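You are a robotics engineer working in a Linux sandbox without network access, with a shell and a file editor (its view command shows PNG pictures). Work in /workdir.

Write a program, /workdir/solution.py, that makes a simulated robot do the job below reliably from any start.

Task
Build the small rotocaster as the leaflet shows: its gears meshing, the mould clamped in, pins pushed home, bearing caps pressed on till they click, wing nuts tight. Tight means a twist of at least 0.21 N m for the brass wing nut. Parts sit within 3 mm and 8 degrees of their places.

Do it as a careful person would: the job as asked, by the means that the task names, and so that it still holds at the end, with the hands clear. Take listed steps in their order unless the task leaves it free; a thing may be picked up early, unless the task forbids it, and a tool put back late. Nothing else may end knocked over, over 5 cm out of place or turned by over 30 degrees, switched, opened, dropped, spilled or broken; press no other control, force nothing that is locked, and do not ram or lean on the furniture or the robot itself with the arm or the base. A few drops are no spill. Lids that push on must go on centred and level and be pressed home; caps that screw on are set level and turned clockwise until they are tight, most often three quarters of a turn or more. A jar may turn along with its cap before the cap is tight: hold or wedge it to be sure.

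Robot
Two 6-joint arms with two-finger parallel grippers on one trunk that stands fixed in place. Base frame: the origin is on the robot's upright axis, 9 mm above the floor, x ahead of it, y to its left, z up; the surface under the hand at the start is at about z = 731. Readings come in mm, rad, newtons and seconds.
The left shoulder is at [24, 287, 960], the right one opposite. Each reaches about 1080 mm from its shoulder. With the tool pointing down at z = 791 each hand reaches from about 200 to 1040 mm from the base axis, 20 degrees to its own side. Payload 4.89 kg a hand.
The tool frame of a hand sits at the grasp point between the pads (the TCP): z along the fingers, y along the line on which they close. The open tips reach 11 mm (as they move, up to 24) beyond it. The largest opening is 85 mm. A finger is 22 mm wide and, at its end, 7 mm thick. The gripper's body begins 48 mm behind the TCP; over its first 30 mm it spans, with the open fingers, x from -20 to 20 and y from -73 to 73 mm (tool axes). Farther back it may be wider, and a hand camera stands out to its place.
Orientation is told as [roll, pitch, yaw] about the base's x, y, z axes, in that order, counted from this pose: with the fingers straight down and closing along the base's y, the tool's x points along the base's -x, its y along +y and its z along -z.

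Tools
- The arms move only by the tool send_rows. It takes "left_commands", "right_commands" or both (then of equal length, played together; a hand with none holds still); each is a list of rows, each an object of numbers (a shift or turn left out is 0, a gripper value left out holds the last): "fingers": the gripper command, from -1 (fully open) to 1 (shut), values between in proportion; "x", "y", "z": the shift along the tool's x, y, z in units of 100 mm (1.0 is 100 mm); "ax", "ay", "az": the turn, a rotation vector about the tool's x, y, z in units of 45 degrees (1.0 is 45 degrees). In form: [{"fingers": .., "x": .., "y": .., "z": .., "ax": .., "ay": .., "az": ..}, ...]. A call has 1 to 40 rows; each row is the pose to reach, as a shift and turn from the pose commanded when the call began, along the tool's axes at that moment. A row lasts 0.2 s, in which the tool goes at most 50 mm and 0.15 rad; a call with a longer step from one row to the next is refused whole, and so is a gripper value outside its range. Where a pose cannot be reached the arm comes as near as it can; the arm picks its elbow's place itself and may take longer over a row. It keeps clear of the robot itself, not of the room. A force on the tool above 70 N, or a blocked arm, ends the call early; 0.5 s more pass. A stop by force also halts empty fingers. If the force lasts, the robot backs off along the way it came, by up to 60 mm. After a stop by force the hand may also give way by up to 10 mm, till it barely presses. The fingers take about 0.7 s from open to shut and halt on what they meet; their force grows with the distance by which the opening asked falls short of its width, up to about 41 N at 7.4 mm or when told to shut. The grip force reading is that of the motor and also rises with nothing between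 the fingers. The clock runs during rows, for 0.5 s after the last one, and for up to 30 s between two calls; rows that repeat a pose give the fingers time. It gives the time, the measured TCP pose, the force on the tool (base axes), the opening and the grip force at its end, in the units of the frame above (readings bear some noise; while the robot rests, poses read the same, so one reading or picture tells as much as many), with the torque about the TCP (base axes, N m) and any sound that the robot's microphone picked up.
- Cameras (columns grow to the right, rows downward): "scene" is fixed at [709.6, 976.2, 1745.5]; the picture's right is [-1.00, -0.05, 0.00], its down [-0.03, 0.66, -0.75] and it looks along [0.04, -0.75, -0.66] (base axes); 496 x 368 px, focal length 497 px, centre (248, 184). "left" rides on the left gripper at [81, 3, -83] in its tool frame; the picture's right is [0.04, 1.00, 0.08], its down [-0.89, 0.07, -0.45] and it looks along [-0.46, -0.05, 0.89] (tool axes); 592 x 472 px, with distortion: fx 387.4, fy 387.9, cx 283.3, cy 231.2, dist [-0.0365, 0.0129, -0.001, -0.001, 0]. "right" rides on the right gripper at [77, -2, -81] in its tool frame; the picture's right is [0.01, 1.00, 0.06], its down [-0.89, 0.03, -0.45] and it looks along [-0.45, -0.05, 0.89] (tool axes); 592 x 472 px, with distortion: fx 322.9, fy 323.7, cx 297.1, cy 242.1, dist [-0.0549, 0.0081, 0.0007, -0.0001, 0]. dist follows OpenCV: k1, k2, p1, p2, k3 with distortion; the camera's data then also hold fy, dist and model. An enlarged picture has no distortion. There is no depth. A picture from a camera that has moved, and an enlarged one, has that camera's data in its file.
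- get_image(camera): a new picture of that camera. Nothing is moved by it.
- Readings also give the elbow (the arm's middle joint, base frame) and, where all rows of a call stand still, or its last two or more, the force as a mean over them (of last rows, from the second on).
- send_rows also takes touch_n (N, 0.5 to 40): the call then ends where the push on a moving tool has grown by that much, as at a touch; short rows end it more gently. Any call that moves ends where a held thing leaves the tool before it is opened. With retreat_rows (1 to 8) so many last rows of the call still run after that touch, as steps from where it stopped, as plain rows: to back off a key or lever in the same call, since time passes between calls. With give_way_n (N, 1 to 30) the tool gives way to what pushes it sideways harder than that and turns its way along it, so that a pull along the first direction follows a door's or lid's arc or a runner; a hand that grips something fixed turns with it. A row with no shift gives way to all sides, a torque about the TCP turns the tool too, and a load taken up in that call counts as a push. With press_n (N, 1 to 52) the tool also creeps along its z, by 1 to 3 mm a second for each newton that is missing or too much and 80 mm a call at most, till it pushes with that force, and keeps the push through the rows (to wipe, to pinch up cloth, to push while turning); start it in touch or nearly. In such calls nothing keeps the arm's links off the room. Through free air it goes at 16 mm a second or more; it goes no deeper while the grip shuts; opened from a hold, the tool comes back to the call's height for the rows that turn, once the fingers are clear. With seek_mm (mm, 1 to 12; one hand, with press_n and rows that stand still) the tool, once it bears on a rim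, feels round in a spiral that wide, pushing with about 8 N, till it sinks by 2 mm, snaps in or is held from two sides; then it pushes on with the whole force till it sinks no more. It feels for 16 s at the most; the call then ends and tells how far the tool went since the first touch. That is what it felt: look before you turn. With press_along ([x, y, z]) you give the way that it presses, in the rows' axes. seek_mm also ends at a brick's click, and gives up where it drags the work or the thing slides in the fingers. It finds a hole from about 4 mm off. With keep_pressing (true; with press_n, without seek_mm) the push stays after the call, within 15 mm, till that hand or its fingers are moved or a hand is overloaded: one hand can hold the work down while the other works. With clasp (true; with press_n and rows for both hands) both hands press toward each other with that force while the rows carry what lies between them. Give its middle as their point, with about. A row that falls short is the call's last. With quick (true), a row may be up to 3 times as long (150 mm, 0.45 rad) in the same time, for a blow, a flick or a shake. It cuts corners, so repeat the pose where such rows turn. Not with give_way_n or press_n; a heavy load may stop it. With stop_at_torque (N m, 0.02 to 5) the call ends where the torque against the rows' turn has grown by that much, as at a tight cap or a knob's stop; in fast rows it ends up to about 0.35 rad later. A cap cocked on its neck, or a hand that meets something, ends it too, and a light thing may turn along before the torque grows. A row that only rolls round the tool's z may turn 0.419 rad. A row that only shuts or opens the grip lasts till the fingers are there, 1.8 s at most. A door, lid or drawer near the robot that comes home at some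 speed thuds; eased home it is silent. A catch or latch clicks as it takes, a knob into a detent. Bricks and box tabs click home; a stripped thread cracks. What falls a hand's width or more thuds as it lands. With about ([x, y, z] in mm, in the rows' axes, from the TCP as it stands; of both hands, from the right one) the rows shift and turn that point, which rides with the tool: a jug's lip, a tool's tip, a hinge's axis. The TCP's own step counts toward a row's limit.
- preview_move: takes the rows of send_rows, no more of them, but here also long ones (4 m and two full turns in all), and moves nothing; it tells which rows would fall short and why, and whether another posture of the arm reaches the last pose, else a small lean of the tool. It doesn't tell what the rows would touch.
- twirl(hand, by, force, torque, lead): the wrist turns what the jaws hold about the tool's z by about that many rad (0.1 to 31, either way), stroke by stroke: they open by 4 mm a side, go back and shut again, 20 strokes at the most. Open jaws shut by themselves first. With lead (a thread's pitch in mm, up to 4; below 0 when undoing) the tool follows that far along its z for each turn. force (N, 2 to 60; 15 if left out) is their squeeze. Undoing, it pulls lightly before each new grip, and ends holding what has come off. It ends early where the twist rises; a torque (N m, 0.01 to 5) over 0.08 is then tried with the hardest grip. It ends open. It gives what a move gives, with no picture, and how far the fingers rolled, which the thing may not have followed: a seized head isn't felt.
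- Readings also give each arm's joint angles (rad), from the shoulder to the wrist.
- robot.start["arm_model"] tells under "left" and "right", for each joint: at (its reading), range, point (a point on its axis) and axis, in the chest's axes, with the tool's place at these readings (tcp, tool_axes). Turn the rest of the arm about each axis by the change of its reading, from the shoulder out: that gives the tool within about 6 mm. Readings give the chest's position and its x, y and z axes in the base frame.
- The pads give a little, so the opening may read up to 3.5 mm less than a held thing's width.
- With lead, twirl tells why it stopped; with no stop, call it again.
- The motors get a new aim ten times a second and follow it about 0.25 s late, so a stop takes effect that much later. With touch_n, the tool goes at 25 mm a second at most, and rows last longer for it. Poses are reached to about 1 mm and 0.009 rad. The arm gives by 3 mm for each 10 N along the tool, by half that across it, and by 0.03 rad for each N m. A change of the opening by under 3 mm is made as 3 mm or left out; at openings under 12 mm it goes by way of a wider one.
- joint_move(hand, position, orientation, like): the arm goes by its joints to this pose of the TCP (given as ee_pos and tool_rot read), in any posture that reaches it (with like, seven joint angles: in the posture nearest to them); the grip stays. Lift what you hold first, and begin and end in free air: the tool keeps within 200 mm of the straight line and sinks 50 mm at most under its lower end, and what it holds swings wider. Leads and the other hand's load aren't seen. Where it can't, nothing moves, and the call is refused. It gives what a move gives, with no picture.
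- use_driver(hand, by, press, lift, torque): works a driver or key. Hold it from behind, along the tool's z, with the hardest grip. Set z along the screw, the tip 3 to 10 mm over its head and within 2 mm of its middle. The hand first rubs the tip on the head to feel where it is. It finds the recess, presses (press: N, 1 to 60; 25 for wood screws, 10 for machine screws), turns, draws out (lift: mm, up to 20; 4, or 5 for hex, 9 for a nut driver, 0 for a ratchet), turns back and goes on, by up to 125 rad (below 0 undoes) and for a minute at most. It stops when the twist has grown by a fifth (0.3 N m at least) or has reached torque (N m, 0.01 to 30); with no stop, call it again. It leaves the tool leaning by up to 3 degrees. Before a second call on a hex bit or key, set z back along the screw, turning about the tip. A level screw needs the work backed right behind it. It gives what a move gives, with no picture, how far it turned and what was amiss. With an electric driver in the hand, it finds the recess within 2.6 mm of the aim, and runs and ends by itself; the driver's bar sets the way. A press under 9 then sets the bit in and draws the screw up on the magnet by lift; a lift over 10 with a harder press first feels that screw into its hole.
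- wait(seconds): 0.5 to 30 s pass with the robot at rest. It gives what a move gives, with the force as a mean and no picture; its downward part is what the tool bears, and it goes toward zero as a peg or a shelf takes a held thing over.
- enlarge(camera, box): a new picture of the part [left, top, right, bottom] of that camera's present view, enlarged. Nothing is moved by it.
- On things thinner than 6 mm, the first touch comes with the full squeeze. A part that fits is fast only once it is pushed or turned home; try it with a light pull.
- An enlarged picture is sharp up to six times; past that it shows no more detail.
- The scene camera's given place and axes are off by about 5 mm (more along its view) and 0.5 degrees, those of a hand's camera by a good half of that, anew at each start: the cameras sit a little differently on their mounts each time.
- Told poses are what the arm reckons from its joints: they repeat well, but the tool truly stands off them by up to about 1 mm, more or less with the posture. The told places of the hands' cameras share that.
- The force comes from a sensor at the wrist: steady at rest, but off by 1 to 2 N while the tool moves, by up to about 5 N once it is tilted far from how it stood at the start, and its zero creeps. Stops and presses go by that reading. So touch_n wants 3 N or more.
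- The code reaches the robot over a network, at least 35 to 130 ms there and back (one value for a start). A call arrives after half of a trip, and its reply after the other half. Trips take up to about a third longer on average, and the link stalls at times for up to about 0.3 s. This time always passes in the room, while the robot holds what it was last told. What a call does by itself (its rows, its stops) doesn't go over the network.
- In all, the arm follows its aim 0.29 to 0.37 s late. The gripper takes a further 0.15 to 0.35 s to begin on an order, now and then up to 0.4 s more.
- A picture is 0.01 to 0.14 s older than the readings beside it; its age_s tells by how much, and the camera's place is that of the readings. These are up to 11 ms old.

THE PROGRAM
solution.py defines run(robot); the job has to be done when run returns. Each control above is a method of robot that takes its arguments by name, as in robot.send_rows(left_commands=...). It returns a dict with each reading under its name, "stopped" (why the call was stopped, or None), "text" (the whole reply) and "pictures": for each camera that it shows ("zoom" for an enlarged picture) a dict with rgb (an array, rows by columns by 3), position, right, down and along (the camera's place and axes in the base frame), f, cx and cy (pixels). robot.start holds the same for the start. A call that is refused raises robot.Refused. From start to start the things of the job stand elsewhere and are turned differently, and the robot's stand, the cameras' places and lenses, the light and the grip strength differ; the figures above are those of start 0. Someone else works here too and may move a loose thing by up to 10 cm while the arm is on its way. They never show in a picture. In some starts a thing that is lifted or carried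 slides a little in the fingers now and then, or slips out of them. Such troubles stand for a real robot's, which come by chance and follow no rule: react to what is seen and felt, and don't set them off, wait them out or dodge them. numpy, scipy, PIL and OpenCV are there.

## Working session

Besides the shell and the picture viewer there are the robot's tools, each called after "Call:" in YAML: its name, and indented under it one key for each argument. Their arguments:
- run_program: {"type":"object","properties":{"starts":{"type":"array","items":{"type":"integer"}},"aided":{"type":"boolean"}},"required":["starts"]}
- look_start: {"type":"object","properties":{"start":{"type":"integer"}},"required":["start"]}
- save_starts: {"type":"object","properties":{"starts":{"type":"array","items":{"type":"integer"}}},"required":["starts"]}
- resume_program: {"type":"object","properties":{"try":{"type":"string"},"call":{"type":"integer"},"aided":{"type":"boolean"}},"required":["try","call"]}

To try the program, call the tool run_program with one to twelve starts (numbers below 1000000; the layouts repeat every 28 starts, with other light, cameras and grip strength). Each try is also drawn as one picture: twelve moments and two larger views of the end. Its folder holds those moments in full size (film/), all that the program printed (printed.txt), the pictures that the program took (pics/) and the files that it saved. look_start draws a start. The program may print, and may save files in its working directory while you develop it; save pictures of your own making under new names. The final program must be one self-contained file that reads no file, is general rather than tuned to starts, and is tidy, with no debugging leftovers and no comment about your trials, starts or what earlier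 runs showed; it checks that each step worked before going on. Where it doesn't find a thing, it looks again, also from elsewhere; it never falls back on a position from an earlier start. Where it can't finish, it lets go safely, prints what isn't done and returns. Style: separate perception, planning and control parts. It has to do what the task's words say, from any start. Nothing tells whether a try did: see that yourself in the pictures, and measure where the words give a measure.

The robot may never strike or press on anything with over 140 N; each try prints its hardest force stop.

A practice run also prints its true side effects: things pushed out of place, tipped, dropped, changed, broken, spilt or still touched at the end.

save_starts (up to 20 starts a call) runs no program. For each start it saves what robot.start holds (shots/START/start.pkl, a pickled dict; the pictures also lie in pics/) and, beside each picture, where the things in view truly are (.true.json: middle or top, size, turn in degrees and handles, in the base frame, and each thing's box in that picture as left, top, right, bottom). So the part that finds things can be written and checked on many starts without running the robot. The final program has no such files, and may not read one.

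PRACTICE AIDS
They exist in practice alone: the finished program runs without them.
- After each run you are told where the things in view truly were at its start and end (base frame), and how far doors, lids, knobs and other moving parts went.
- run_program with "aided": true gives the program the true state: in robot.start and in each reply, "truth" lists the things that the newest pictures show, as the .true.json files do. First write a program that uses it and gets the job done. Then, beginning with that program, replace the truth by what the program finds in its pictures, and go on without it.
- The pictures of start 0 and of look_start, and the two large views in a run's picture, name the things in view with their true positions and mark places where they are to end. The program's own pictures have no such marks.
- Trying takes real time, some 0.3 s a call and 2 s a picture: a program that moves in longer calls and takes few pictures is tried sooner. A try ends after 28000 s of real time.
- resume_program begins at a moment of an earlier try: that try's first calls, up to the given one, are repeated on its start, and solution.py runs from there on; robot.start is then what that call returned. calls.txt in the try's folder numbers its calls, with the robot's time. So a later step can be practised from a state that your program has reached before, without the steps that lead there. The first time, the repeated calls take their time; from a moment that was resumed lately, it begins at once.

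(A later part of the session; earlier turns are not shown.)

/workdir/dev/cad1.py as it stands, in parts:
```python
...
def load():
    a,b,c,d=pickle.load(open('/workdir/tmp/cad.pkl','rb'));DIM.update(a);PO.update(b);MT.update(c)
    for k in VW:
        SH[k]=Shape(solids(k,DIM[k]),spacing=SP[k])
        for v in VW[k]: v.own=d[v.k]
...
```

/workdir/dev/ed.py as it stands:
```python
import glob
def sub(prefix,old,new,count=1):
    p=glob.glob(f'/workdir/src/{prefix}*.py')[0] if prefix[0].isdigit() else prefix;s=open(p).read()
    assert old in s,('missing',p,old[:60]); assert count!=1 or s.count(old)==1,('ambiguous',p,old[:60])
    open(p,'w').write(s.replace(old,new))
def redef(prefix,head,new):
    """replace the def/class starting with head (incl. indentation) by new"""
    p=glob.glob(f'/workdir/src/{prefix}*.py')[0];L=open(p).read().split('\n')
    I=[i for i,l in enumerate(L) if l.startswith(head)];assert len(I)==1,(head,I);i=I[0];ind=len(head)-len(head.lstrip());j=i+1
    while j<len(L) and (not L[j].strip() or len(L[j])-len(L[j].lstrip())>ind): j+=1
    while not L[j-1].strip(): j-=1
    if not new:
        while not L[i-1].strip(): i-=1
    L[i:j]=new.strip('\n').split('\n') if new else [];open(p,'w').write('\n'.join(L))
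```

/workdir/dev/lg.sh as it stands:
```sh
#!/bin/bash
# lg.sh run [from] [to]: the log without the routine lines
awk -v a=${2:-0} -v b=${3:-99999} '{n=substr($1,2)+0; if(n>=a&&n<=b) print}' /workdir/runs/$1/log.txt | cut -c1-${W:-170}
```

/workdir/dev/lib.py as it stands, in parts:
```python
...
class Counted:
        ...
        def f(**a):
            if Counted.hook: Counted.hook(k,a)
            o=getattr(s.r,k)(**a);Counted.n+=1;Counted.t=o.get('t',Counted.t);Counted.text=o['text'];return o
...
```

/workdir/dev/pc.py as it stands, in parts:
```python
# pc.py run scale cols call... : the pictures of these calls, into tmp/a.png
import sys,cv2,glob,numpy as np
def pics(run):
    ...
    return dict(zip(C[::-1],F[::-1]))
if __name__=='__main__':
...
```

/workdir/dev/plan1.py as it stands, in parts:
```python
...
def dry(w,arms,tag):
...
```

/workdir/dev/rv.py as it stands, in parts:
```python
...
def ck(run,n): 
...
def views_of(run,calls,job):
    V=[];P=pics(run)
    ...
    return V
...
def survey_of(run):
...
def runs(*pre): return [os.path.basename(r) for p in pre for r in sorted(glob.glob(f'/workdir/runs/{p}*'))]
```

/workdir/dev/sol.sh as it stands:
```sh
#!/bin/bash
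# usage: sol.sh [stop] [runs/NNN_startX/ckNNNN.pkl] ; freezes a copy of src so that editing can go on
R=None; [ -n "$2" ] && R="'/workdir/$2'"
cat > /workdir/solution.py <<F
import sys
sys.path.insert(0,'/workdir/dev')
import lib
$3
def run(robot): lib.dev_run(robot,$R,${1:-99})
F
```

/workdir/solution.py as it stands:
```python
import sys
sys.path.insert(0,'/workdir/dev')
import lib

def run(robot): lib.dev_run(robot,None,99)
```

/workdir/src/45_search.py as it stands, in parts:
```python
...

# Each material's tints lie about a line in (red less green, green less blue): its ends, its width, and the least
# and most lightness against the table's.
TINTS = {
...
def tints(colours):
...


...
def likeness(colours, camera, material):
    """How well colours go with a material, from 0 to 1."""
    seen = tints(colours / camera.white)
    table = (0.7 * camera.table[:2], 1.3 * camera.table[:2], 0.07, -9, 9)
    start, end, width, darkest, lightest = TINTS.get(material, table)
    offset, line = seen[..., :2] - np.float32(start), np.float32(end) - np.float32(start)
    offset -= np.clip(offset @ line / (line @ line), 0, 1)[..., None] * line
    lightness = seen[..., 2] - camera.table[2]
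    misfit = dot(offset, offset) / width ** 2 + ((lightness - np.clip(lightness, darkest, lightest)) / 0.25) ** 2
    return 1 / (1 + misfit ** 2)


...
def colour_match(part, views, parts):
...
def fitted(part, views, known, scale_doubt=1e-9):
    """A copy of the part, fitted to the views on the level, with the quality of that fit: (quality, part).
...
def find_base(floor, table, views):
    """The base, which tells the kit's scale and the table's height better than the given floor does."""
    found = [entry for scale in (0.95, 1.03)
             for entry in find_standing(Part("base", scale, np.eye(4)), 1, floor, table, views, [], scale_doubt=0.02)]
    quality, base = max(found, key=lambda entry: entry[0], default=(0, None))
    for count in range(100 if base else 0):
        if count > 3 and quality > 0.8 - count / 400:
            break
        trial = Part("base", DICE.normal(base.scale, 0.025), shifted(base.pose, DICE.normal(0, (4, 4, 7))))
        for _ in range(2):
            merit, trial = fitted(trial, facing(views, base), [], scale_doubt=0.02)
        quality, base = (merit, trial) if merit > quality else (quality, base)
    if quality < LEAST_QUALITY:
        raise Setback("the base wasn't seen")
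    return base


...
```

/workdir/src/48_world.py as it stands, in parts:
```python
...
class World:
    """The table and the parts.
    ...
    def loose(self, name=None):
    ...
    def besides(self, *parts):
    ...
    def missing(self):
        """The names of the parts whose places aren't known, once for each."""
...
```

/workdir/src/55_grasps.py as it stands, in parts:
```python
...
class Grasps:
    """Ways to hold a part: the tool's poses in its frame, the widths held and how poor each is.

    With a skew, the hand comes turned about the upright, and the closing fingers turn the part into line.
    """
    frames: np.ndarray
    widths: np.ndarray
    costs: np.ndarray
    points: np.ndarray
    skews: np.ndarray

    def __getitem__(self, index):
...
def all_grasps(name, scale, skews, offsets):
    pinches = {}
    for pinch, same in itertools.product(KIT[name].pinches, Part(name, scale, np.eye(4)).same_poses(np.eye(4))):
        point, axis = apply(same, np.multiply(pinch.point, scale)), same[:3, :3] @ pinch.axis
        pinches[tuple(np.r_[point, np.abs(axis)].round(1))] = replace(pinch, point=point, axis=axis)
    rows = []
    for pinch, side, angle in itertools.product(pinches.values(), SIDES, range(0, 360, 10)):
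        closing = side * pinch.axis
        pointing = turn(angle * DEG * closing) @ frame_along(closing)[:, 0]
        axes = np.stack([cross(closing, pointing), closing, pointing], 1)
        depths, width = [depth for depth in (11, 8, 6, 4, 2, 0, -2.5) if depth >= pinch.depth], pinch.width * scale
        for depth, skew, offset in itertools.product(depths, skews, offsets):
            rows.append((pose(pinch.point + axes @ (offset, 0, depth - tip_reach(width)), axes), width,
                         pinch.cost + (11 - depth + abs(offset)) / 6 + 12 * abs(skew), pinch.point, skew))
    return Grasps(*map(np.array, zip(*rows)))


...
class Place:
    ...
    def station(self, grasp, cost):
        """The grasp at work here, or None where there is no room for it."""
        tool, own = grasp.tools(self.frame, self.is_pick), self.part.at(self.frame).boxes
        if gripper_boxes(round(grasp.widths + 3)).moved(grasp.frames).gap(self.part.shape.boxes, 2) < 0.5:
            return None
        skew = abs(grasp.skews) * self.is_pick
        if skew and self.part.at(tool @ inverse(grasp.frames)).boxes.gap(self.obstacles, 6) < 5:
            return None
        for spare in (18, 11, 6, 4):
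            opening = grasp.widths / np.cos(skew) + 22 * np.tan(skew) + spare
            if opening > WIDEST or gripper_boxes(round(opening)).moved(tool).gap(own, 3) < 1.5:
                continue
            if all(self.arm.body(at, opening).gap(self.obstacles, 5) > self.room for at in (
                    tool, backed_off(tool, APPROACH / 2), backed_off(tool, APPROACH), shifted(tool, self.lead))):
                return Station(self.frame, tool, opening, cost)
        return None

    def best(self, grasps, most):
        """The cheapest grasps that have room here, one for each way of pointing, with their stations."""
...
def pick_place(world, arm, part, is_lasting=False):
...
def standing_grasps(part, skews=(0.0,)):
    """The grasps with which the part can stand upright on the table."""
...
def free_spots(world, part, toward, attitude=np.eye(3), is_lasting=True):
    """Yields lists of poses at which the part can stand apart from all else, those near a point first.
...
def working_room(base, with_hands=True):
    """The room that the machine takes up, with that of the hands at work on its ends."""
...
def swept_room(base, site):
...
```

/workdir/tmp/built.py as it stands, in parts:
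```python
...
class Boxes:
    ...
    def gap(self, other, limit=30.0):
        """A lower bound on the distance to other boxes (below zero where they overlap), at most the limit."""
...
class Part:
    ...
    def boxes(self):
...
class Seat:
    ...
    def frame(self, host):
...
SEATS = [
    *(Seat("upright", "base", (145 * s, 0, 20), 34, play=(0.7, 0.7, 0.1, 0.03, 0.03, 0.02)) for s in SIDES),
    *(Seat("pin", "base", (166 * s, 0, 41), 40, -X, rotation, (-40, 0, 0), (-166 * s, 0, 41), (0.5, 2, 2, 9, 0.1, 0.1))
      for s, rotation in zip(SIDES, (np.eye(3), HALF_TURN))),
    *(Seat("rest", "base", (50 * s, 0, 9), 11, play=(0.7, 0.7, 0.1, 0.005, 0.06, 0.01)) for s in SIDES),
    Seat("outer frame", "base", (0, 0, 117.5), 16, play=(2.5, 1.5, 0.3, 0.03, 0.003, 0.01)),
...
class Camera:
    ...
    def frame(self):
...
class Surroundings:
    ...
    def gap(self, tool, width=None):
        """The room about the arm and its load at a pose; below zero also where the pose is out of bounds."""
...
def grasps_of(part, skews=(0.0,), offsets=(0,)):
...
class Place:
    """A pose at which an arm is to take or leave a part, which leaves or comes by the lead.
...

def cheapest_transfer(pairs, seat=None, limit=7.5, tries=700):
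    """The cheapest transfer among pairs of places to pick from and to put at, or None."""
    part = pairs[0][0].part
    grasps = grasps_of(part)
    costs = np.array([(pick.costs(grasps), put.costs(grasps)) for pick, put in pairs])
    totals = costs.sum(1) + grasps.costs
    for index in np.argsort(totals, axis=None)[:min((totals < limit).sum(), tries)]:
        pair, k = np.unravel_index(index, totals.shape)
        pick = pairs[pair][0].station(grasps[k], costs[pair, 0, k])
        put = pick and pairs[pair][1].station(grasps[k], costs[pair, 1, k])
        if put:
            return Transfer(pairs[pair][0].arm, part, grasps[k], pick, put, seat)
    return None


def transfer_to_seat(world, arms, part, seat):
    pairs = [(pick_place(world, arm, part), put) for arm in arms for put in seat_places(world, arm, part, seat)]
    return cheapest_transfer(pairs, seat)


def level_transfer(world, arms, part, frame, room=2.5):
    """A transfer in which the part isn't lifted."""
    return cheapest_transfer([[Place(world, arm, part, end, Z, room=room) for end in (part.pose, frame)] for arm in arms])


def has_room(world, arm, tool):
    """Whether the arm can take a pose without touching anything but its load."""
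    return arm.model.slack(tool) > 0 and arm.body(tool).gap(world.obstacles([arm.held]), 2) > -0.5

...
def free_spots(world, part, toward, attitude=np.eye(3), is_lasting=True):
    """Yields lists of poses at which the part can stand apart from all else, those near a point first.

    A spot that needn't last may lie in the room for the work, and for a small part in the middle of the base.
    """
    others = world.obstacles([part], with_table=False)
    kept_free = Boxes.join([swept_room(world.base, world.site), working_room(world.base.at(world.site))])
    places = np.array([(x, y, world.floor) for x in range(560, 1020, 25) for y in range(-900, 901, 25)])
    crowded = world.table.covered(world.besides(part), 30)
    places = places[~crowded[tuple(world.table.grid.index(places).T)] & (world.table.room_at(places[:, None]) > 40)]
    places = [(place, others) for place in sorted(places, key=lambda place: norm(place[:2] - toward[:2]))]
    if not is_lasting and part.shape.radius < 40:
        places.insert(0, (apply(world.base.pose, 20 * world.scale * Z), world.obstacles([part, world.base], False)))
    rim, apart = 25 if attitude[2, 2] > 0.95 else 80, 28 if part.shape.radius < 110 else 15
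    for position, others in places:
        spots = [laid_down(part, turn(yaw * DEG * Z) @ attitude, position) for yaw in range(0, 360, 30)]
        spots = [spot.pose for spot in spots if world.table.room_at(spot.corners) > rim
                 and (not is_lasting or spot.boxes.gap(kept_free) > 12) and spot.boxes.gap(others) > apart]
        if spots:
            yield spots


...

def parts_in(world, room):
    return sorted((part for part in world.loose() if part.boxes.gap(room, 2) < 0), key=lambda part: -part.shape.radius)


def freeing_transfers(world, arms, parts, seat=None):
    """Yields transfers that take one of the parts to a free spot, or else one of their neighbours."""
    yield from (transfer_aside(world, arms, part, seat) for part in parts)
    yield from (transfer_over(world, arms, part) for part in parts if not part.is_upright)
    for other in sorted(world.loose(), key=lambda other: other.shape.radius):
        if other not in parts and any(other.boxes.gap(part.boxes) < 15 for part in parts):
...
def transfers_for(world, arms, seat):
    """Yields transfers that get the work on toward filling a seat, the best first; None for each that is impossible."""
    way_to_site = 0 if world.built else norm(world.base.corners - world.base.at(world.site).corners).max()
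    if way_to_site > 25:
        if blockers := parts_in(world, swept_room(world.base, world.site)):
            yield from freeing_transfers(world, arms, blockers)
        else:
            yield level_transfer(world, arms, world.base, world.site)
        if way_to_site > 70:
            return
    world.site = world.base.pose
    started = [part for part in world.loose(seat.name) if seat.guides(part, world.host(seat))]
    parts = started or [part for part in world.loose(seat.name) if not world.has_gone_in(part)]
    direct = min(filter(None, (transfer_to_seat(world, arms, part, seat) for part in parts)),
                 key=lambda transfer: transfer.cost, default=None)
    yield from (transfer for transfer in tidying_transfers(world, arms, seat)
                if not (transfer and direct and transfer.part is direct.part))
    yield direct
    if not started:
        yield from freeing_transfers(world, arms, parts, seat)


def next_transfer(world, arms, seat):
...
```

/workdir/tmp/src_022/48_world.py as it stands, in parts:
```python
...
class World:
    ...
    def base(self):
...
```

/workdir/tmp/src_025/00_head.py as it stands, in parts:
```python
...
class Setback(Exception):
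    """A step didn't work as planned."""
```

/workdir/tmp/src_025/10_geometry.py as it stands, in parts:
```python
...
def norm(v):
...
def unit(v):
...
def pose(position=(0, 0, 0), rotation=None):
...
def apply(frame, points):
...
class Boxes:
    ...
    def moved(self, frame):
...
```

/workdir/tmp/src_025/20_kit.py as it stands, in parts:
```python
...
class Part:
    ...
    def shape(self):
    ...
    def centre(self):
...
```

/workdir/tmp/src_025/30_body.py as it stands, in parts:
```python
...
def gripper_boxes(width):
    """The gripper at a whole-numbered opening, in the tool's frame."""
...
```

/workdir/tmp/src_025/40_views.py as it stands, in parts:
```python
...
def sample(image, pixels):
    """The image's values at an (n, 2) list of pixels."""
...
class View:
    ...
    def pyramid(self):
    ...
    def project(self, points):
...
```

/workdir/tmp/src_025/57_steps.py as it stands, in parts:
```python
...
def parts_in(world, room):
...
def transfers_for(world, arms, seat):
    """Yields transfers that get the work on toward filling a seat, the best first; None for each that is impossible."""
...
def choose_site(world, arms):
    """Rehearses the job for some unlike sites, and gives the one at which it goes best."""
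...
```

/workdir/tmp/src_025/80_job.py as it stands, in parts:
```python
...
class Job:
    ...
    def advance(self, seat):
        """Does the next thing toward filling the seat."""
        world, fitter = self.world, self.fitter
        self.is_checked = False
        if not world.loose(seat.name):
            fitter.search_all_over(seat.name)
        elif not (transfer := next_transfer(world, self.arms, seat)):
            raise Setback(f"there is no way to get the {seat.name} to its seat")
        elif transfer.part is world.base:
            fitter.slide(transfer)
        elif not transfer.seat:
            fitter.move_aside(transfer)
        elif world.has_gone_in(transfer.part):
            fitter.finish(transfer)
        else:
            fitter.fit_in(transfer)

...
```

```bash
cd /workdir/dev && export OMP_NUM_THREADS=1 OPENBLAS_NUM_THREADS=1 && python3 - <<'E'
from ed import *
sub('45','for scale in (0.95, 1.03)','for scale in (0.95, 1, 1.05)')
E
grep -E "site|grip" ../runs/025_start70/log.txt | cut -c1-100; sed -n '137,144p' ../runs/025_start70/calls.txt | cut -c1-200; cat > t1.py <<'E'
from rv import *
j=ck('025_start70',145);w=j.world
yaw=lambda f:round(np.arctan2(f[1,0],f[0,0])/DEG)
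print(w.site[:3,3],yaw(w.site),w.base.pose[:3,3],yaw(w.base.pose),w.scale,w.moved, norm(w.base.corners - w.base.at(w.site).corners).max())
print([p.name for p in parts_in(w, swept_room(w.base, w.site))],[p.name for p in parts_in(w, working_room(w.base))])
print([t and t.part.name for t in transfers_for(w,j.arms,SEATS[0])])
E
python3 t1.py; python3 -c "
import cv2
a=cv2.imread('../runs/025_start70/film.png');print(a.shape);cv2.imwrite('../tmp/a.png',cv2.resize(a[-a.shape[0]*2//5:],None,fx=.6,fy=.6,interpolation=cv2.INTER_AREA))"
```

```text
[33] site [740. -50.] 95.0 1.39 29.77
[33] site [780. -50.] 75.0 2.93 32.09
[33] site [ 800. -100.] 75.0 3.12 1006.24
[33] site [760. -75.] 105.0 2.32 48.87
[40] grip upright right -0.07 1.04 0.0 20.0
[54] grip clamp bar right -0.08 1.26 1.17 0.26
[68] grip pin left 0.11 2.16 0.83 10.0
[82] grip pin left 0.11 0.7 0.5 0.26
[96] grip long cap left 0.11 2.33 1.8 20.0
[110] grip long cap left -0.07 1.96 1.17 10.0
[124] grip wing nut left -0.31 1.5 1.5 0.26
[139] grip base left -0.35 0.02 0.0 0.26
137 252.9 s send_rows
138 255.0 s send_rows
139 257.2 s send_rows
140 262.8 s send_rows
141 264.3 s send_rows
142 265.9 s send_rows
143 266.0 s enlarge
144 266.6 s enlarge
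[740.   -50.   736.67] 95 [799.78 -31.14 736.68] 113 1.0441121121359789 ['upright', 'clamp bar', 'pin', 'pin', 'long cap', 'long cap', 'wing nut'] 124.57321311936198
['outer frame'] ['outer frame', 'upright', 'upright']
[None, None]
(1000, 1280, 3)
```

View /workdir/tmp/a.png

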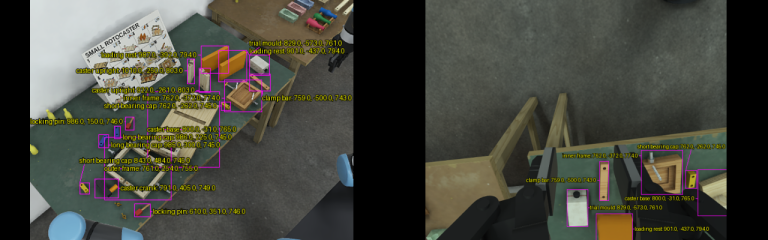

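```bash
cd /workdir && W=130 dev/lg.sh 025_start58 200 300 | grep -v -E "review|==|machine" ; echo;  W=130 dev/lg.sh 025_start58 880 1060 | grep -v -E "review|=="; echo;  W=130 dev/lg.sh 025_start65 940 1010 | grep -v -E "review|==|machine"
```

```text
[200] confirm clamp bar 0.97
[204] confirm long cap 0.92
[207] grip long cap right 2.28 6.71 4.5 20.0
[209] SETBACK the fingers didn't close properly on the long cap
[218] spot long cap 0.91 1.22 [ 987.02 -148.89  743.14]
[224] stray long cap 0.92 1.4 [ 986.69 -149.09    8.14] [ 0.01 -0.   -1.  ] True
[226] confirm long cap 0.94
[229] grip long cap right 2.28 6.69 4.5 20.81
[231] SETBACK the fingers didn't close properly on the long cap
[239] spot long cap 0.89 1.03 [ 987.14 -149.19  742.52]
[245] stray long cap 0.87 1.45 [ 986.61 -148.79    8.64] [-0.01  0.   -1.  ] True
[247] confirm long cap 0.93
[250] grip long cap right 2.28 5.38 4.5 19.66
[252] SETBACK the fingers didn't close properly on the long cap
[260] spot long cap 0.88 1.04 [ 987.23 -149.3   742.75]
[266] stray long cap 0.91 1.39 [ 986.82 -149.14    8.73] [-0.01 -0.   -1.  ] True
[268] confirm long cap 0.92
[271] grip long cap right 2.28 5.79 4.5 20.48
[273] SETBACK the fingers didn't close properly on the long cap
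[281] spot long cap 0.89 1.53 [ 987.42 -149.58  742.79]
[287] stray long cap 0.91 1.53 [ 987.43 -149.88    8.16] [ 0.01  0.   -1.  ] True
[289] confirm long cap 0.93
[292] grip long cap right -0.12 7.95 7.8 20.05
[293] drawn [0.16 0.   0.45] False
[299] confirm long cap 0.9

[902] measure 76 w94 o79 i88 s90 m85 c85
[902] seated wing nut [-0.04  0.13  0.1 ] [ -0.51   0.07 -43.96]
[904] machine 0.67 3574 [ 0.1   1.33  0.07  0.   -0.    0.  ]
[906] machine 0.85 592 [ 0.21 -0.89 -0.   -0.   -0.    0.  ]
[909] grip wing nut right -0.31 1.76 1.5 0.4
[919] twists [0.   0.01 0.02 0.02 0.01]
[925] twists [0.01 0.02 0.01 0.01 0.01]
[934] twists [-0.06 -0.02  0.    0.    0.  ]
[940] twists [0.01 0.01 0.02 0.03 0.03]
[959] twists [0.03 0.05 0.13 0.07 0.11 0.09 0.1  0.09 0.14 0.12 0.14 0.16 0.15 0.15 0.17 0.18 0.18 0.17]
[978] twists [0.07 0.14 0.16 0.18 0.22 0.25 0.25 0.23 0.22 0.27 0.3  0.3  0.3  0.31 0.27 0.34 0.35 0.31]
[989] twists [-0.09  0.05  0.16  0.25  0.26  0.33  0.35  0.37  0.37  0.42]
[994] measure 77 w96 o89 i92 s86 m75 c85
[994] seated wing nut [ 0.02  0.12 -0.17] [ 0.71  1.15 81.55]
[996] machine 0.75 3604 [-0.19 -0.04 -0.   -0.   -0.   -0.  ]
[996] no route right 18.0 -0.1 [784.13  58.35 984.61]
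[999] machine 0.88 445 [ 0.11 -0.42 -0.    0.   -0.   -0.  ]
[1002] grip wing nut right 8.79 1.51 0.0 0.64
[1004] SETBACK the fingers didn't close properly on the wing nut
[1006] machine 0.77 2095 [-0.38 -1.22  0.02  0.   -0.    0.  ]
[1008] machine 0.79 441 [-0.06  0.17  0.   -0.   -0.    0.  ]
[1011] grip wing nut right 9.29 1.37 0.0 0.59
[1013] SETBACK the fingers didn't close properly on the wing nut
[1015] machine 0.8 2168 [ 0.52 -1.2  -0.01  0.    0.   -0.  ]
[1017] machine 0.8 444 [ 0.05  0.06  0.   -0.   -0.    0.  ]
[1020] grip wing nut right 9.29 0.95 0.0 0.62
[1022] SETBACK the fingers didn't close properly on the wing nut
[1024] machine 0.78 2163 [ 0.12 -0.37 -0.01  0.    0.   -0.  ]
[1026] machine 0.8 443 [-0.05 -0.07  0.    0.   -0.    0.  ]
[1029] grip wing nut right 9.29 1.35 0.0 0.64
[1031] SETBACK the fingers didn't close properly on the wing nut
[1033] machine 0.75 2110 [ 0.18 -0.98  0.01 -0.   -0.   -0.  ]
[1033] no route left 18.0 -107.02 [783.46  53.29 993.91]
[1036] machine 0.75 531 [-0.75  1.28 -0.    0.   -0.    0.  ]
[1039] grip wing nut left -0.31 -0.45 1.5 0.58
[1050] twists [ 0.04  0.04  0.   -0.01 -0.02]

[951] measure 78 w96 o88 i93 s97 m86 c92
[951] seated wing nut [0.44 0.2  0.68] [  0.32   0.08 -89.56]
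[953] no route right 18.0 -106.71 [684.04 145.69 993.21]
[959] grip wing nut right 6.34 0.51 0.0 0.7
[961] SETBACK the fingers didn't close properly on the wing nut
[968] grip wing nut right 6.74 0.44 0.0 0.63
[970] SETBACK the fingers didn't close properly on the wing nut
[977] grip wing nut right 6.34 -0.88 0.0 0.59
[979] SETBACK the fingers didn't close properly on the wing nut
[986] grip wing nut right 6.34 0.32 0.0 0.61
[988] SETBACK the fingers didn't close properly on the wing nut
[990] no route left 18.0 -106.78 [ 683.37  144.86 1003.29]
[996] grip wing nut left -0.06 0.55 1.5 0.61
[1009] twists [0.01 0.02 0.03 0.01 0.03]
```

```bash
cd /workdir && W=130 dev/lg.sh 025_start65 120 380 | grep -v -E "review|==|machine|confirm|measure|line up|drawn|spot" ; echo;  W=130 dev/lg.sh 025_start65 585 740 | grep -v -E "review|==|machine|confirm|measure|line up|spot"; echo;  W=130 dev/lg.sh 025_start60 550 700 | grep -E "wing nut"
```

```text
[125] grip wing nut right -13.76 1.99 1.83 10.0
[127] SETBACK the fingers didn't close properly on the wing nut
[142] stray wing nut 0.55 1.53 [769.61 165.38   7.63] [-0.    0.02  1.  ] True
[142] no route right 18.0 -44.91 [756.13 162.2  822.32]
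[148] grip wing nut right -0.06 2.2 1.83 10.11
[163] grip base left 0.32 0.0 0.0 0.26
[174] grip upright left -0.05 1.04 0.2 20.0
[187] in [ 1.36 -0.07  0.12]
[192] seated upright [ 0.24 -0.5   0.22] [ 0.24 -0.02  0.11]
[194] no route left 18.0 -32.26 [965.08 -21.09 805.32]
[200] grip pin left -0.12 8.04 4.83 40.0
[202] stopped in row 4 (left hand): the held thing left the tool; the commanded pose is now the  
[202] SETBACK the pin has slipped out of the fingers
[202] dropped pin [988.02 -62.73 148.46]
[218] stray pin 0.79 2.39 [962.13 -32.53   8.76] [-0.01 -0.05 -1.  ] True
[223] grip pin right -0.12 7.19 4.83 32.7
[225] stopped in row 26 (right hand): the held thing left the tool; the commanded pose is now th 
[225] SETBACK the pin has slipped out of the fingers
[225] dropped pin [961.39 -27.41  87.4 ]
[241] stray pin 0.62 2.86 [886.2   16.59   9.51] [ 0.   -1.   -0.01] True
[241] no route right 18.0 -93.87 [857.81  25.96 810.31]
[247] grip pin right -0.05 5.43 1.83 40.11
[263] grip upright right -0.34 1.84 0.0 30.0
[286] in [-0.75 -0.22 33.19]
[312] in [-0.52  0.2   0.7 ]
[317] seated upright [-0.39 -0.28  0.04] [ 0.18  0.05 -0.16]
[319] no route left 18.0 -0.78 [934.45  59.9  815.99]
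[325] grip pin left -0.05 3.82 1.5 30.0
[327] stopped in row 6 (left hand): the held thing left the tool; the commanded pose is now the   thud
[327] SETBACK the pin has slipped out of the fingers
[327] dropped pin [886.67  46.   220.33]
[342] stray pin 0.82 2.41 [966.31 119.79   9.4 ] [ 0.   -0.01 -1.  ] True
[347] grip pin left -0.05 1.81 1.17 19.87
[359] in [-0.91 -0.37 -0.11]
[363] pushed [  0.8 -12.6   0.6] False
[370] seated pin [-0.06 -0.99  0.29] [13.83  4.9  -0.14]
[377] grip pin right -0.05 1.53 1.17 10.0

[591] grip short cap left 0.04 2.31 1.8 20.0
[592] drawn [0.01 0.2  0.61] False
[592] no route left 18.0 16.66 [702.49 -75.   799.02]
[594] stopped in row 27 (left hand): the held thing left the tool; the commanded pose is now the 
[594] SETBACK the short cap has slipped out of the fingers
[594] dropped short cap [707.73 -76.06  49.76]
[595] stopped in row 3 (left hand): the held thing left the tool; the commanded pose is now the  
[610] stray short cap 0.51 1.45 [696.38 -71.07  22.04] [-1. -0.  0.] True
[615] grip short cap right 0.04 5.33 2.13 60.0
[616] drawn [-0.46  0.04  0.49] False
[624] no route left 18.0 -45.51 [660.29 -75.7  819.02]
[630] grip short cap left -0.18 0.84 0.83 0.26
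[631] drawn [-0.34 -0.1   0.62] False
[639] in [ 0.29 -0.42  0.27]
[646] pushed [  3.1  -0.9 -56.5] False
[650] drawn [ 2.4 -0.7  6.7] False
[651] SETBACK the short cap doesn't click
[671] stray short cap 0.64 1.4 [801.59 375.09   8.2 ] [ 0.01  1.   -0.02] True
[676] grip short cap left -0.18 2.03 1.5 19.04
[677] drawn [-0.68 -0.57  0.93] False
[677] no route left 18.0 18.0 [747.98 418.06 794.9 ]
[696] stray short cap 0.82 1.52 [752.5  420.33   8.06] [-0.   -0.02  1.  ] True
[702] grip short cap left -0.18 -0.08 0.83 1.11
[703] drawn [ 0.07 -0.26  0.54] False
[728] in [0.51 0.15 1.26]
[729]   snap
[729] pushed [ 2.1 -0.8 -7. ] True
[735] seated short cap [ 0.08 -0.15 -0.13] [-0.88  0.21  0.22]

[555] seated wing nut [ 0.07 -0.21  0.58] [  0.55   0.35 -67.49]
[559] confirm wing nut 0.35
[559] SETBACK the wing nut isn't where it was
[559] == built 15 t 992 real 1085 wing nut
[568] review wing nut 0.6 1.46 0.53
[568] spot wing nut 0.76 1.54 [ 725.14 -260.36  744.74]
[574] stray wing nut 0.36 1.58 [ 725.33 -260.75    7.38] [-0.   -0.02  1.  ] True
[580] spot wing nut 0.83 0.52 [ 726.59 -264.25  738.97]
[586] stray wing nut 0.16 1.72 [ 725.24 -263.06    1.15] [ 0.12 -0.   -0.99] False
[592] review wing nut 0.53 0.69 2.13
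[592] spot wing nut 0.39 1.58 [1075.85 -208.87  770.74]
[598] stray wing nut 0.22 1.96 [1075.86 -209.52   33.67] [ 0.83 -0.53 -0.2 ] True
[604] review wing nut 0.62 0.76 2.27
[604] spot wing nut 0.79 1.59 [ 725.42 -259.79  744.12]
[610] stray wing nut 0.33 1.57 [ 725.29 -260.58    7.26] [0.   0.01 1.  ] True
[617] spot wing nut 0.65 0.43 [913.78 180.95 897.85]
[623] stray wing nut 0.0 1.91 [914.28 179.58 161.1 ] [ 0.01 -0.25  0.97] True
[630] review wing nut 0.57 1.13 0.56
[630] spot wing nut 0.86 0.46 [ 722.09 -255.76  741.14]
[636] stray wing nut 0.16 1.07 [ 722.31 -256.19    2.37] [ 0.98 -0.15  0.1 ] False
[643] spot wing nut 0.44 1.0 [1167.8   170.86  841.48]
[649] stray wing nut 0.05 1.76 [1168.87  169.48  104.38] [ 0.33  0.93 -0.16] True
[656] spot wing nut 0.84 1.19 [ 725.28 -260.27  744.15]
[662] stray wing nut 0.43 1.56 [ 724.88 -260.74    7.96] [0.01 0.02 1.  ] True
[666] confirm wing nut 0.32
[666] SETBACK the wing nut isn't where it was
[666] == built 15 t 1252 real 1298 wing nut
[674] review wing nut 0.53 1.7 0.58
[674] spot wing nut 0.73 1.54 [ 725.17 -260.04  744.26]
[680] stray wing nut 0.36 1.58 [ 725.27 -260.77    7.19] [-0.   -0.02  1.  ] True
[686] spot wing nut 0.76 0.53 [ 725.11 -258.92  745.18]
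[692] stray wing nut 0.3 1.59 [ 725.08 -260.8     7.61] [-0.  0.  1.] True
[698] spot wing nut 0.72 0.49 [ 725.16 -260.43  743.73]
```

```bash
cd /workdir && cat dev/vs.py && python3 dev/vs.py 025_start60 0.45 559 574 666
```

```text
# vs.py run scale name... : stacks pictures of a run into tmp/a.png
import sys,cv2,glob,numpy as np
d=glob.glob(f'/workdir/runs/{sys.argv[1]}*')[0];k=float(sys.argv[2])
I=[cv2.imread(f'{d}/v{int(n):04d}.jpg') for n in sys.argv[3:]]
T=[im[:,c:c+640] for im in I for c in range(0,im.shape[1],640)];cols=2 if len(T)<=4 else 4 if len(T)>6 or I[0].shape[1]>640 else 3
T+=[T[0]*0]*(-len(T)%cols)
cv2.imwrite('/workdir/tmp/a.png',cv2.resize(np.vstack([np.hstack(T[i:i+cols]) for i in range(0,len(T),cols)]),None,fx=k,fy=k,interpolation=cv2.INTER_AREA))
```

View /workdir/tmp/a.png

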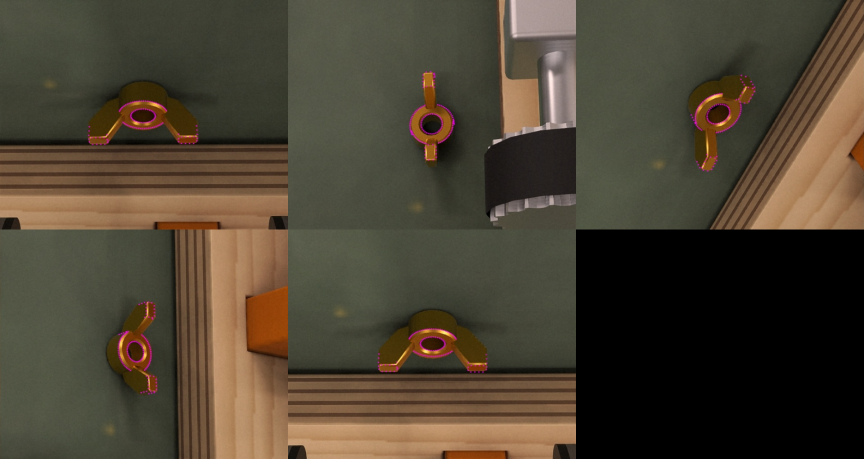

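```bash
cd /workdir/dev && export OMP_NUM_THREADS=1 OPENBLAS_NUM_THREADS=1 && cat > t1.py <<'E'
from rv import *
j=ck('025_start60',555);w=j.world;p=w.loose('wing nut')[0]
for calls in ([559],[570,572,574],[666]):
  V=views_of('025_start60',calls,j)
  q,s=fitted(p,V,w.besides(p));print(q,colour_match(s,V,w.besides(p)))
  P,N,M=s.shape.faces;P=apply(s.pose,P);N=N@s.pose[:3,:3].T
  for v in V:
    k=(dot(N,unit(v.eye-P))>.3);c=sample(v.pyramid[0],v.project(P[k]));t=tints(c/v.camera.white);print(np.percentile(t,[10,50,90],axis=0).T.ravel(),v.camera.white)
E
python3 t1.py
```

```text
0.34876034351853286 0.4191831051905443
[0.19 0.29 0.64 0.73 0.98 1.05 3.57 3.7  4.23] [1.1  0.98 0.92]
0.3484729793443615 0.40551468727275397
[0.26 0.45 0.72 0.75 0.8  0.93 4.08 4.42 4.65] [1.1  0.98 0.92]
[0.12 0.2  0.54 0.79 0.93 1.03 3.65 3.71 4.18] [1.1  0.98 0.92]
[0.11 0.18 0.73 0.75 0.96 1.03 3.62 3.76 4.08] [1.1  0.98 0.92]
0.3262576424764456 0.38840195532910193
[0.18 0.26 0.67 0.72 0.96 1.02 3.72 3.82 4.28] [1.1  0.98 0.92]
```

```bash
cd /workdir/dev && export OMP_NUM_THREADS=1 OPENBLAS_NUM_THREADS=1 && python3 - <<'E'
from ed import *
sub('45','''    lightness = seen[..., 2] - camera.table[2]
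''','''    width = np.maximum(width, 0.28 * norm(seen[..., :2] - offset))
    lightness = seen[..., 2] - camera.table[2]
''')
sub('45',"its ends, its width, and the least\n# and most","its ends, its least width, and the\n# least and most")
sub('55','''        for depth, skew, offset in itertools.product(depths, skews, offsets):
''','''        for depth, skew, offset in itertools.product(depths, skews if width < 25 else [0.0], offsets):
''')
sub('55','''the closing fingers turn the part into line.''','''the closing fingers turn a narrow part into line.''')
sub('55','''        skew = abs(grasp.skews) * self.is_pick
''','''        if gripper_boxes(round(grasp.widths)).moved(tool).gap(self.obstacles, 2) < 0.3:
            return None
        skew = abs(grasp.skews) * self.is_pick
''')
sub('80','''            raise Setback(f"there is no way to get''','''            world.site = world.site if world.built else choose_site(world, self.arms)
            raise Setback(f"there is no way to get''')
E
cat > det2.py <<'E'
# det2.py prefix...: redo the survey's detection from runs' pictures
from rv import *
for run in runs(*sys.argv[1:]):
    job,W=survey_of(run);old=job.world;F=lib.find_standing;Q=[];t=time.time()
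    def spy(blank,count,*a,**k):
        r=F(blank,count,*a,**k)
        if os.environ.get('V'): print(' ',blank.name,[(round(q,2),p.centre[:2].round().tolist()) for q,p in r][:4])
        Q.extend(r);return r
    lib.find_standing=spy;w=World([a.camera for a in job.arms],W);lib.find_standing=F
    q,p=min(((q,p) for q,p in Q if p in w.parts),key=lambda e:e[0])
    e=max((min([norm(p.centre-o.centre) for p in w.parts if p.name==o.name] or [999]),o.name) for o in old.parts)
    print(run,w.missing(),old.missing(),'least',p.name,round(q,2),'diff',round(e[0],1),e[1],round(time.time()-t),flush=True)
    pickle.dump((w,job.arms),open(f'../tmp/det_{run}.pkl','wb'))
E
python3 det2.py 025 022 023_start3[45] > ../tmp/d1.txt 2>&1 & python3 det2.py 024 023_start3[68] 023_start[45]; wait; cat ../tmp/d1.txt
```

```text
024_start45 [] [] least pin 0.45 diff 0.1 upright 38
024_start46 [] [] least crank 0.66 diff 0.0 wing nut 34
024_start49 [] [] least upright 0.59 diff 0.4 pin 32
024_start52 [] [] least inner frame 0.68 diff 0.0 pin 32
024_start54 [] ['wing nut'] least pin 0.63 diff 20.1 base 51
024_start64 [] [] least crank 0.51 diff 0.4 wing nut 45
023_start36 [] ['short cap'] least wing nut 0.6 diff 0.1 upright 35
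023_start38 [] [] least crank 0.64 diff 0.1 short cap 34
023_start43 [] [] least outer frame 0.58 diff 0.0 upright 48
023_start56 [] [] least crank 0.6 diff 0.1 pin 31
025_start58 [] [] least crank 0.6 diff 0.1 upright 42
025_start59 [] ['upright', 'inner frame', 'crank', 'wing nut', 'wing nut'] least crank 0.71 diff 171.7 clamp bar 30
025_start60 [] [] least upright 0.68 diff 0.0 mould 28
025_start65 [] [] least wing nut 0.62 diff 0.0 wing nut 32
025_start67 [] [] least wing nut 0.49 diff 0.1 pin 31
025_start70 [] [] least crank 0.71 diff 0.0 pin 47
022_start1 [] [] least pin 0.59 diff 298.6 pin 35
022_start12 [] [] least pin 0.68 diff 408.1 short cap 29
022_start13 [] [] least inner frame 0.69 diff 245.8 short cap 33
022_start20 [] [] least pin 0.63 diff 499.4 clamp bar 36
023_start34 [] [] least crank 0.62 diff 0.0 short cap 37
023_start35 [] [] least crank 0.66 diff 0.8 pin 33
```

```bash
cd /workdir/dev && export OMP_NUM_THREADS=1 OPENBLAS_NUM_THREADS=1 && cat > t1.py <<'E'
from rv import *
from plan1 import dry
j=ck('025_start70',145);dry(j.world,j.arms,'70b')
w,a=pickle.load(open('../tmp/det_025_start59.pkl','rb'));dry(w,a,'59')
E
python3 t1.py & python3 plan1.py 025_start58 025_start65 024_start49; wait
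```

```text
025_start58 31/55/38 [720.  50.] 95 [clam][pin][pin][long][shor][wing][wing][base][rest r8.3/30s]rrl[pin]rrrllrrlrrrlrl 25 s
70b 17002/17003/17004/17004/17004/17004/17005/17005/17006/17006/17006/17006/17006 [720.  75.] 95 FAIL upright 35 s
025_start65 36/33/35 [720. 150.] 90 [upri][clam][pin][long][long][shor][wing][base]l[pin l8.0/40]rlrrrlllrl[shor]rrrlll 18 s
59 20/26/24 [760. -25.] 90 [clam][pin][pin][long][long][shor][wing][base]rrlrrrllrrllrrrll 15 s
024_start49 32/31/39 [800. -75.] 80 [upri][upri][long][shor l3.4/30][base][clam r3.3/20]lrlrrrllrrrlrr[wing]r[wing l5.8/30]rl 21 s
```

```bash
cd /workdir/dev && export OMP_NUM_THREADS=1 OPENBLAS_NUM_THREADS=1 && cat >> rv.py <<'E'
def plan_view(w,extra=(),k=.6):
    g=w.table.grid;im=cv2.cvtColor(cv2.resize(np.uint8(80*(w.table.room>0)+40*(w.table.room>25)),None,fx=g.cell*k,fy=g.cell*k,interpolation=0),cv2.COLOR_GRAY2BGR)
    def draw(B,c):
        for C in B.corners: cv2.polylines(im,[cv2.convexHull(np.int32(((C[:,:2]-g.low)*k)[:,::-1].copy()))],True,c,1)
    for p in w.parts: draw(p.boxes,(0,255,255))
    for B in extra: draw(B,(255,0,255))
    return im[::-1,::-1]
E
cat > t1.py <<'E'
from rv import *
j=ck('025_start70',145);w=j.world;p=w.loose('outer frame')[0]
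print([len(pick_place(w,a,p).best(standing_grasps(p),60)[1]) for a in j.arms],[(s[0][:2,3],len(s)) for s in free_spots(w,p,p.centre)][:5])
cv2.imwrite('../tmp/a.png',plan_view(w,[working_room(w.base.at(w.site))]))
E
python3 t1.py
```

```text
[29, 11] []
```

View /workdir/tmp/a.png

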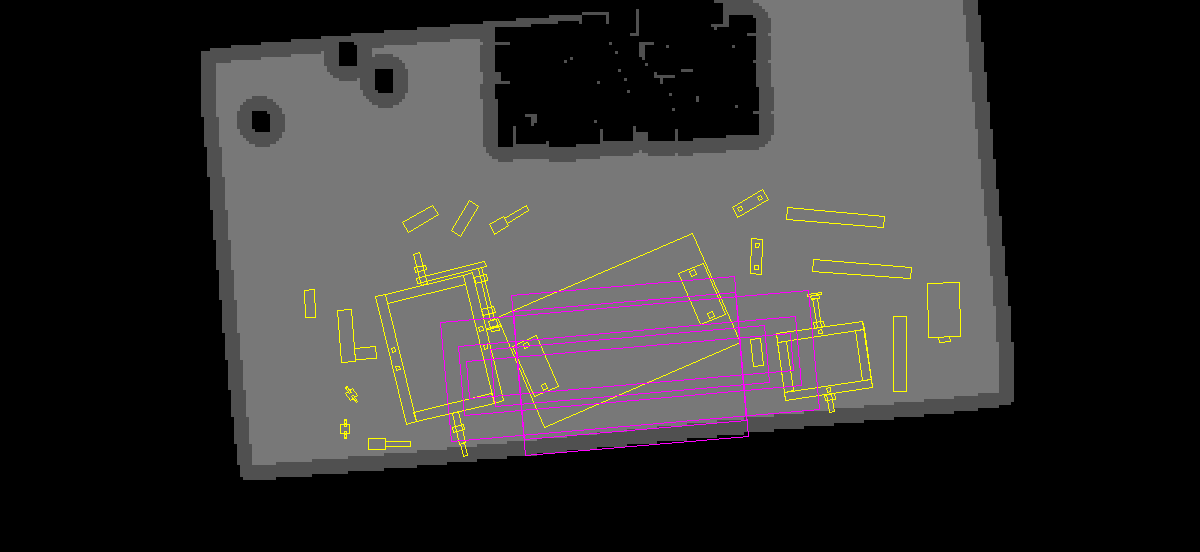

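```bash
cd /workdir/dev && export OMP_NUM_THREADS=1 OPENBLAS_NUM_THREADS=1 && grep -h -A1 "grip base" ../runs/02[345]*/log.txt | grep -E "machine|confirm" | cut -c1-80; python3 - <<'E'
from ed import *
redef('55','def level_transfer','''
def level_transfer(world, arms, part, frame, room=2.5):
    """A transfer in which the part isn't lifted. It is held where it has furthest to go, as the rest may lag behind."""
    pairs = [[Place(world, arm, part, end, Z, room=room) for end in (part.pose, frame)] for arm in arms]
    grasps = grasps_of(part)
    ways = norm(apply(frame, grasps.points) - apply(part.pose, grasps.points))
    return cheapest_transfer(pairs, replace(grasps, costs=grasps.costs + (ways.max() - ways) / 40))
''')
sub('55','def cheapest_transfer(pairs, seat=None,','def cheapest_transfer(pairs, grasps, seat=None,')
sub('55','''    part = pairs[0][0].part
    grasps = grasps_of(part)
''','''    part = pairs[0][0].part
''')
sub('55','return cheapest_transfer(pairs, seat)','return cheapest_transfer(pairs, grasps_of(part), seat)')
sub('55','''    rim, apart = 25 if attitude[2, 2] > 0.95 else 80, 28 if part.shape.radius < 110 else 15
    for position, others in places:
''','''    margins = np.array([25 if attitude[2, 2] > 0.95 else 80, 28 if part.shape.radius < 110 else 15])
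    for (rim, apart), (position, others) in itertools.product((margins, margins / 2), places):
''')
sub('55','''    A spot that needn't last may''','''    Tight spots come last. One that needn't last may''')
sub('55',''' lie in the room for the work, and for a small part in the middle of the base.''',''' lie in the room for the work, for a small part on the base.''')
sub('55','range(560, 1020, 25)','range(560, 1070, 25)')
sub('57','''def parts_in(world, room):
    return sorted((part for part in world.loose() if part.boxes.gap(room, 2) < 0), key=lambda part: -part.shape.radius)
''','''def parts_in(world, room):
    return sorted((part for part in world.loose() if part.boxes.gap(room, 2) < 0), key=lambda part: -part.shape.radius)


def parts_in_the_way(world):
    """The parts that the base would come too near to on its way to the site, and nearer than it is."""
    swept, taken = swept_room(world.base, world.site), working_room(world.base, with_hands=False)
    return [part for part in parts_in(world, swept) if part.boxes.gap(swept, 2) < part.boxes.gap(taken, 2) - 1.5]
''')
sub('57','parts_in(world, swept_room(world.base, world.site)):','parts_in_the_way(world):')
E
cat > t1.py <<'E'
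from rv import *
from plan1 import dry
j=ck('025_start70',145);t=next_transfer(j.world,j.arms,SEATS[0]);print(t and (t.part.name,t.arm.hand,t.put.frame[:3,3]));dry(j.world,j.arms,'70b')
E
python3 t1.py & python3 plan1.py 025_start58 025_start70; wait; cd ..;  python3 dev/build.py tmp/built.py | grep long
```

```text
[186] machine 0 0.7 223 [ 4.49  0.5   0.   -0.   -0.   -0.02]
[115] machine 0 0.73 212 [ 2.52 -1.39  0.01 -0.    0.   -0.  ]
[115] machine 0 0.94 241 [ 2.01 -0.04  0.01  0.   -0.    0.  ]
[132] machine 82 0.39 260 [ 3.38 -0.87  0.    0.   -0.    0.02]
[127] machine 0 0.67 185 [ 8.06  0.46  0.01  0.   -0.    0.02]
[127] machine 0 0.94 207 [ 2.42  0.11  0.01  0.   -0.    0.  ]
[132] machine 0 0.66 239 [ 3.12  1.08  0.01 -0.   -0.    0.  ]
[178] machine 0 0.98 252 [ 0.89 -0.3  -0.    0.   -0.   -0.  ]
[103] machine 0 0.97 273 [ 2.75  0.51 -0.   -0.   -0.   -0.  ]
[91] machine 0 0.95 222 [ 2.24  0.15  0.   -0.   -0.   -0.01]
[128] machine 0 0.96 260 [ 1.41 -0.14 -0.01  0.   -0.   -0.  ]
[119] machine 0 0.97 198 [0.84 0.5  0.   0.   0.   0.  ]
[115] machine 0 0.92 267 [ 5.79  0.59  0.    0.   -0.    0.  ]
[156] machine 0 0.98 247 [ 0.7   0.26  0.   -0.   -0.   -0.  ]
[158] machine 0.92 254 [12.49  1.38  0.01  0.   -0.    0.  ]
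[178] machine 0.54 241 [ 0.83 -0.1  -0.    0.   -0.   -0.  ]
[45] machine 0.96 211 [ 0.43  0.91  0.   -0.   -0.    0.  ]
[167] machine 0.94 254 [ 6.89 -0.32 -0.    0.   -0.    0.03]
[143] machine 0.96 213 [ 2.56 -0.53  0.    0.   -0.    0.  ]
[143] machine 0.96 269 [49.7  15.29  0.    0.   -0.    0.27]
('base', 'right', array([740.  , -50.  , 736.67]))
70b 29/17/30 [740. -50.] 95 [base][rest r4.7/20s]rrl[pin]rrrlllrlrrrlll 16 s
025_start58 38/55/41 [720.  50.] 95 [clam][pin][pin][long][shor][wing][wing l5.3/30][base][rest r8.3/30s]rrl[pin]rrrllrrlrrrl[wing l4.8/20]rl 25 s
025_start70 33/32/1006/52 [780. -50.] 75 [upri][clam][pin][long][long][wing][base][rest r4.7/20s]rrl[pin]rrrlllrrlrr[wing]rll 30 s
```

```bash
cd /workdir && dev/sol.sh && rm -rf tmp/src_026 && cp -r src tmp/src_026 && (nohup sh -c 'for i in $(seq 1 40); do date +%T; free -m | sed -n 2p; ls -d runs/026* 2>/dev/null | wc -l; sleep 120; done' > tmp/mem.txt 2>&1 &) ; df -h /workdir | tail -1; du -sh runs
```

```text
/dev/vda        252G  8.9G   73G  11% /
7.3G	runs
```

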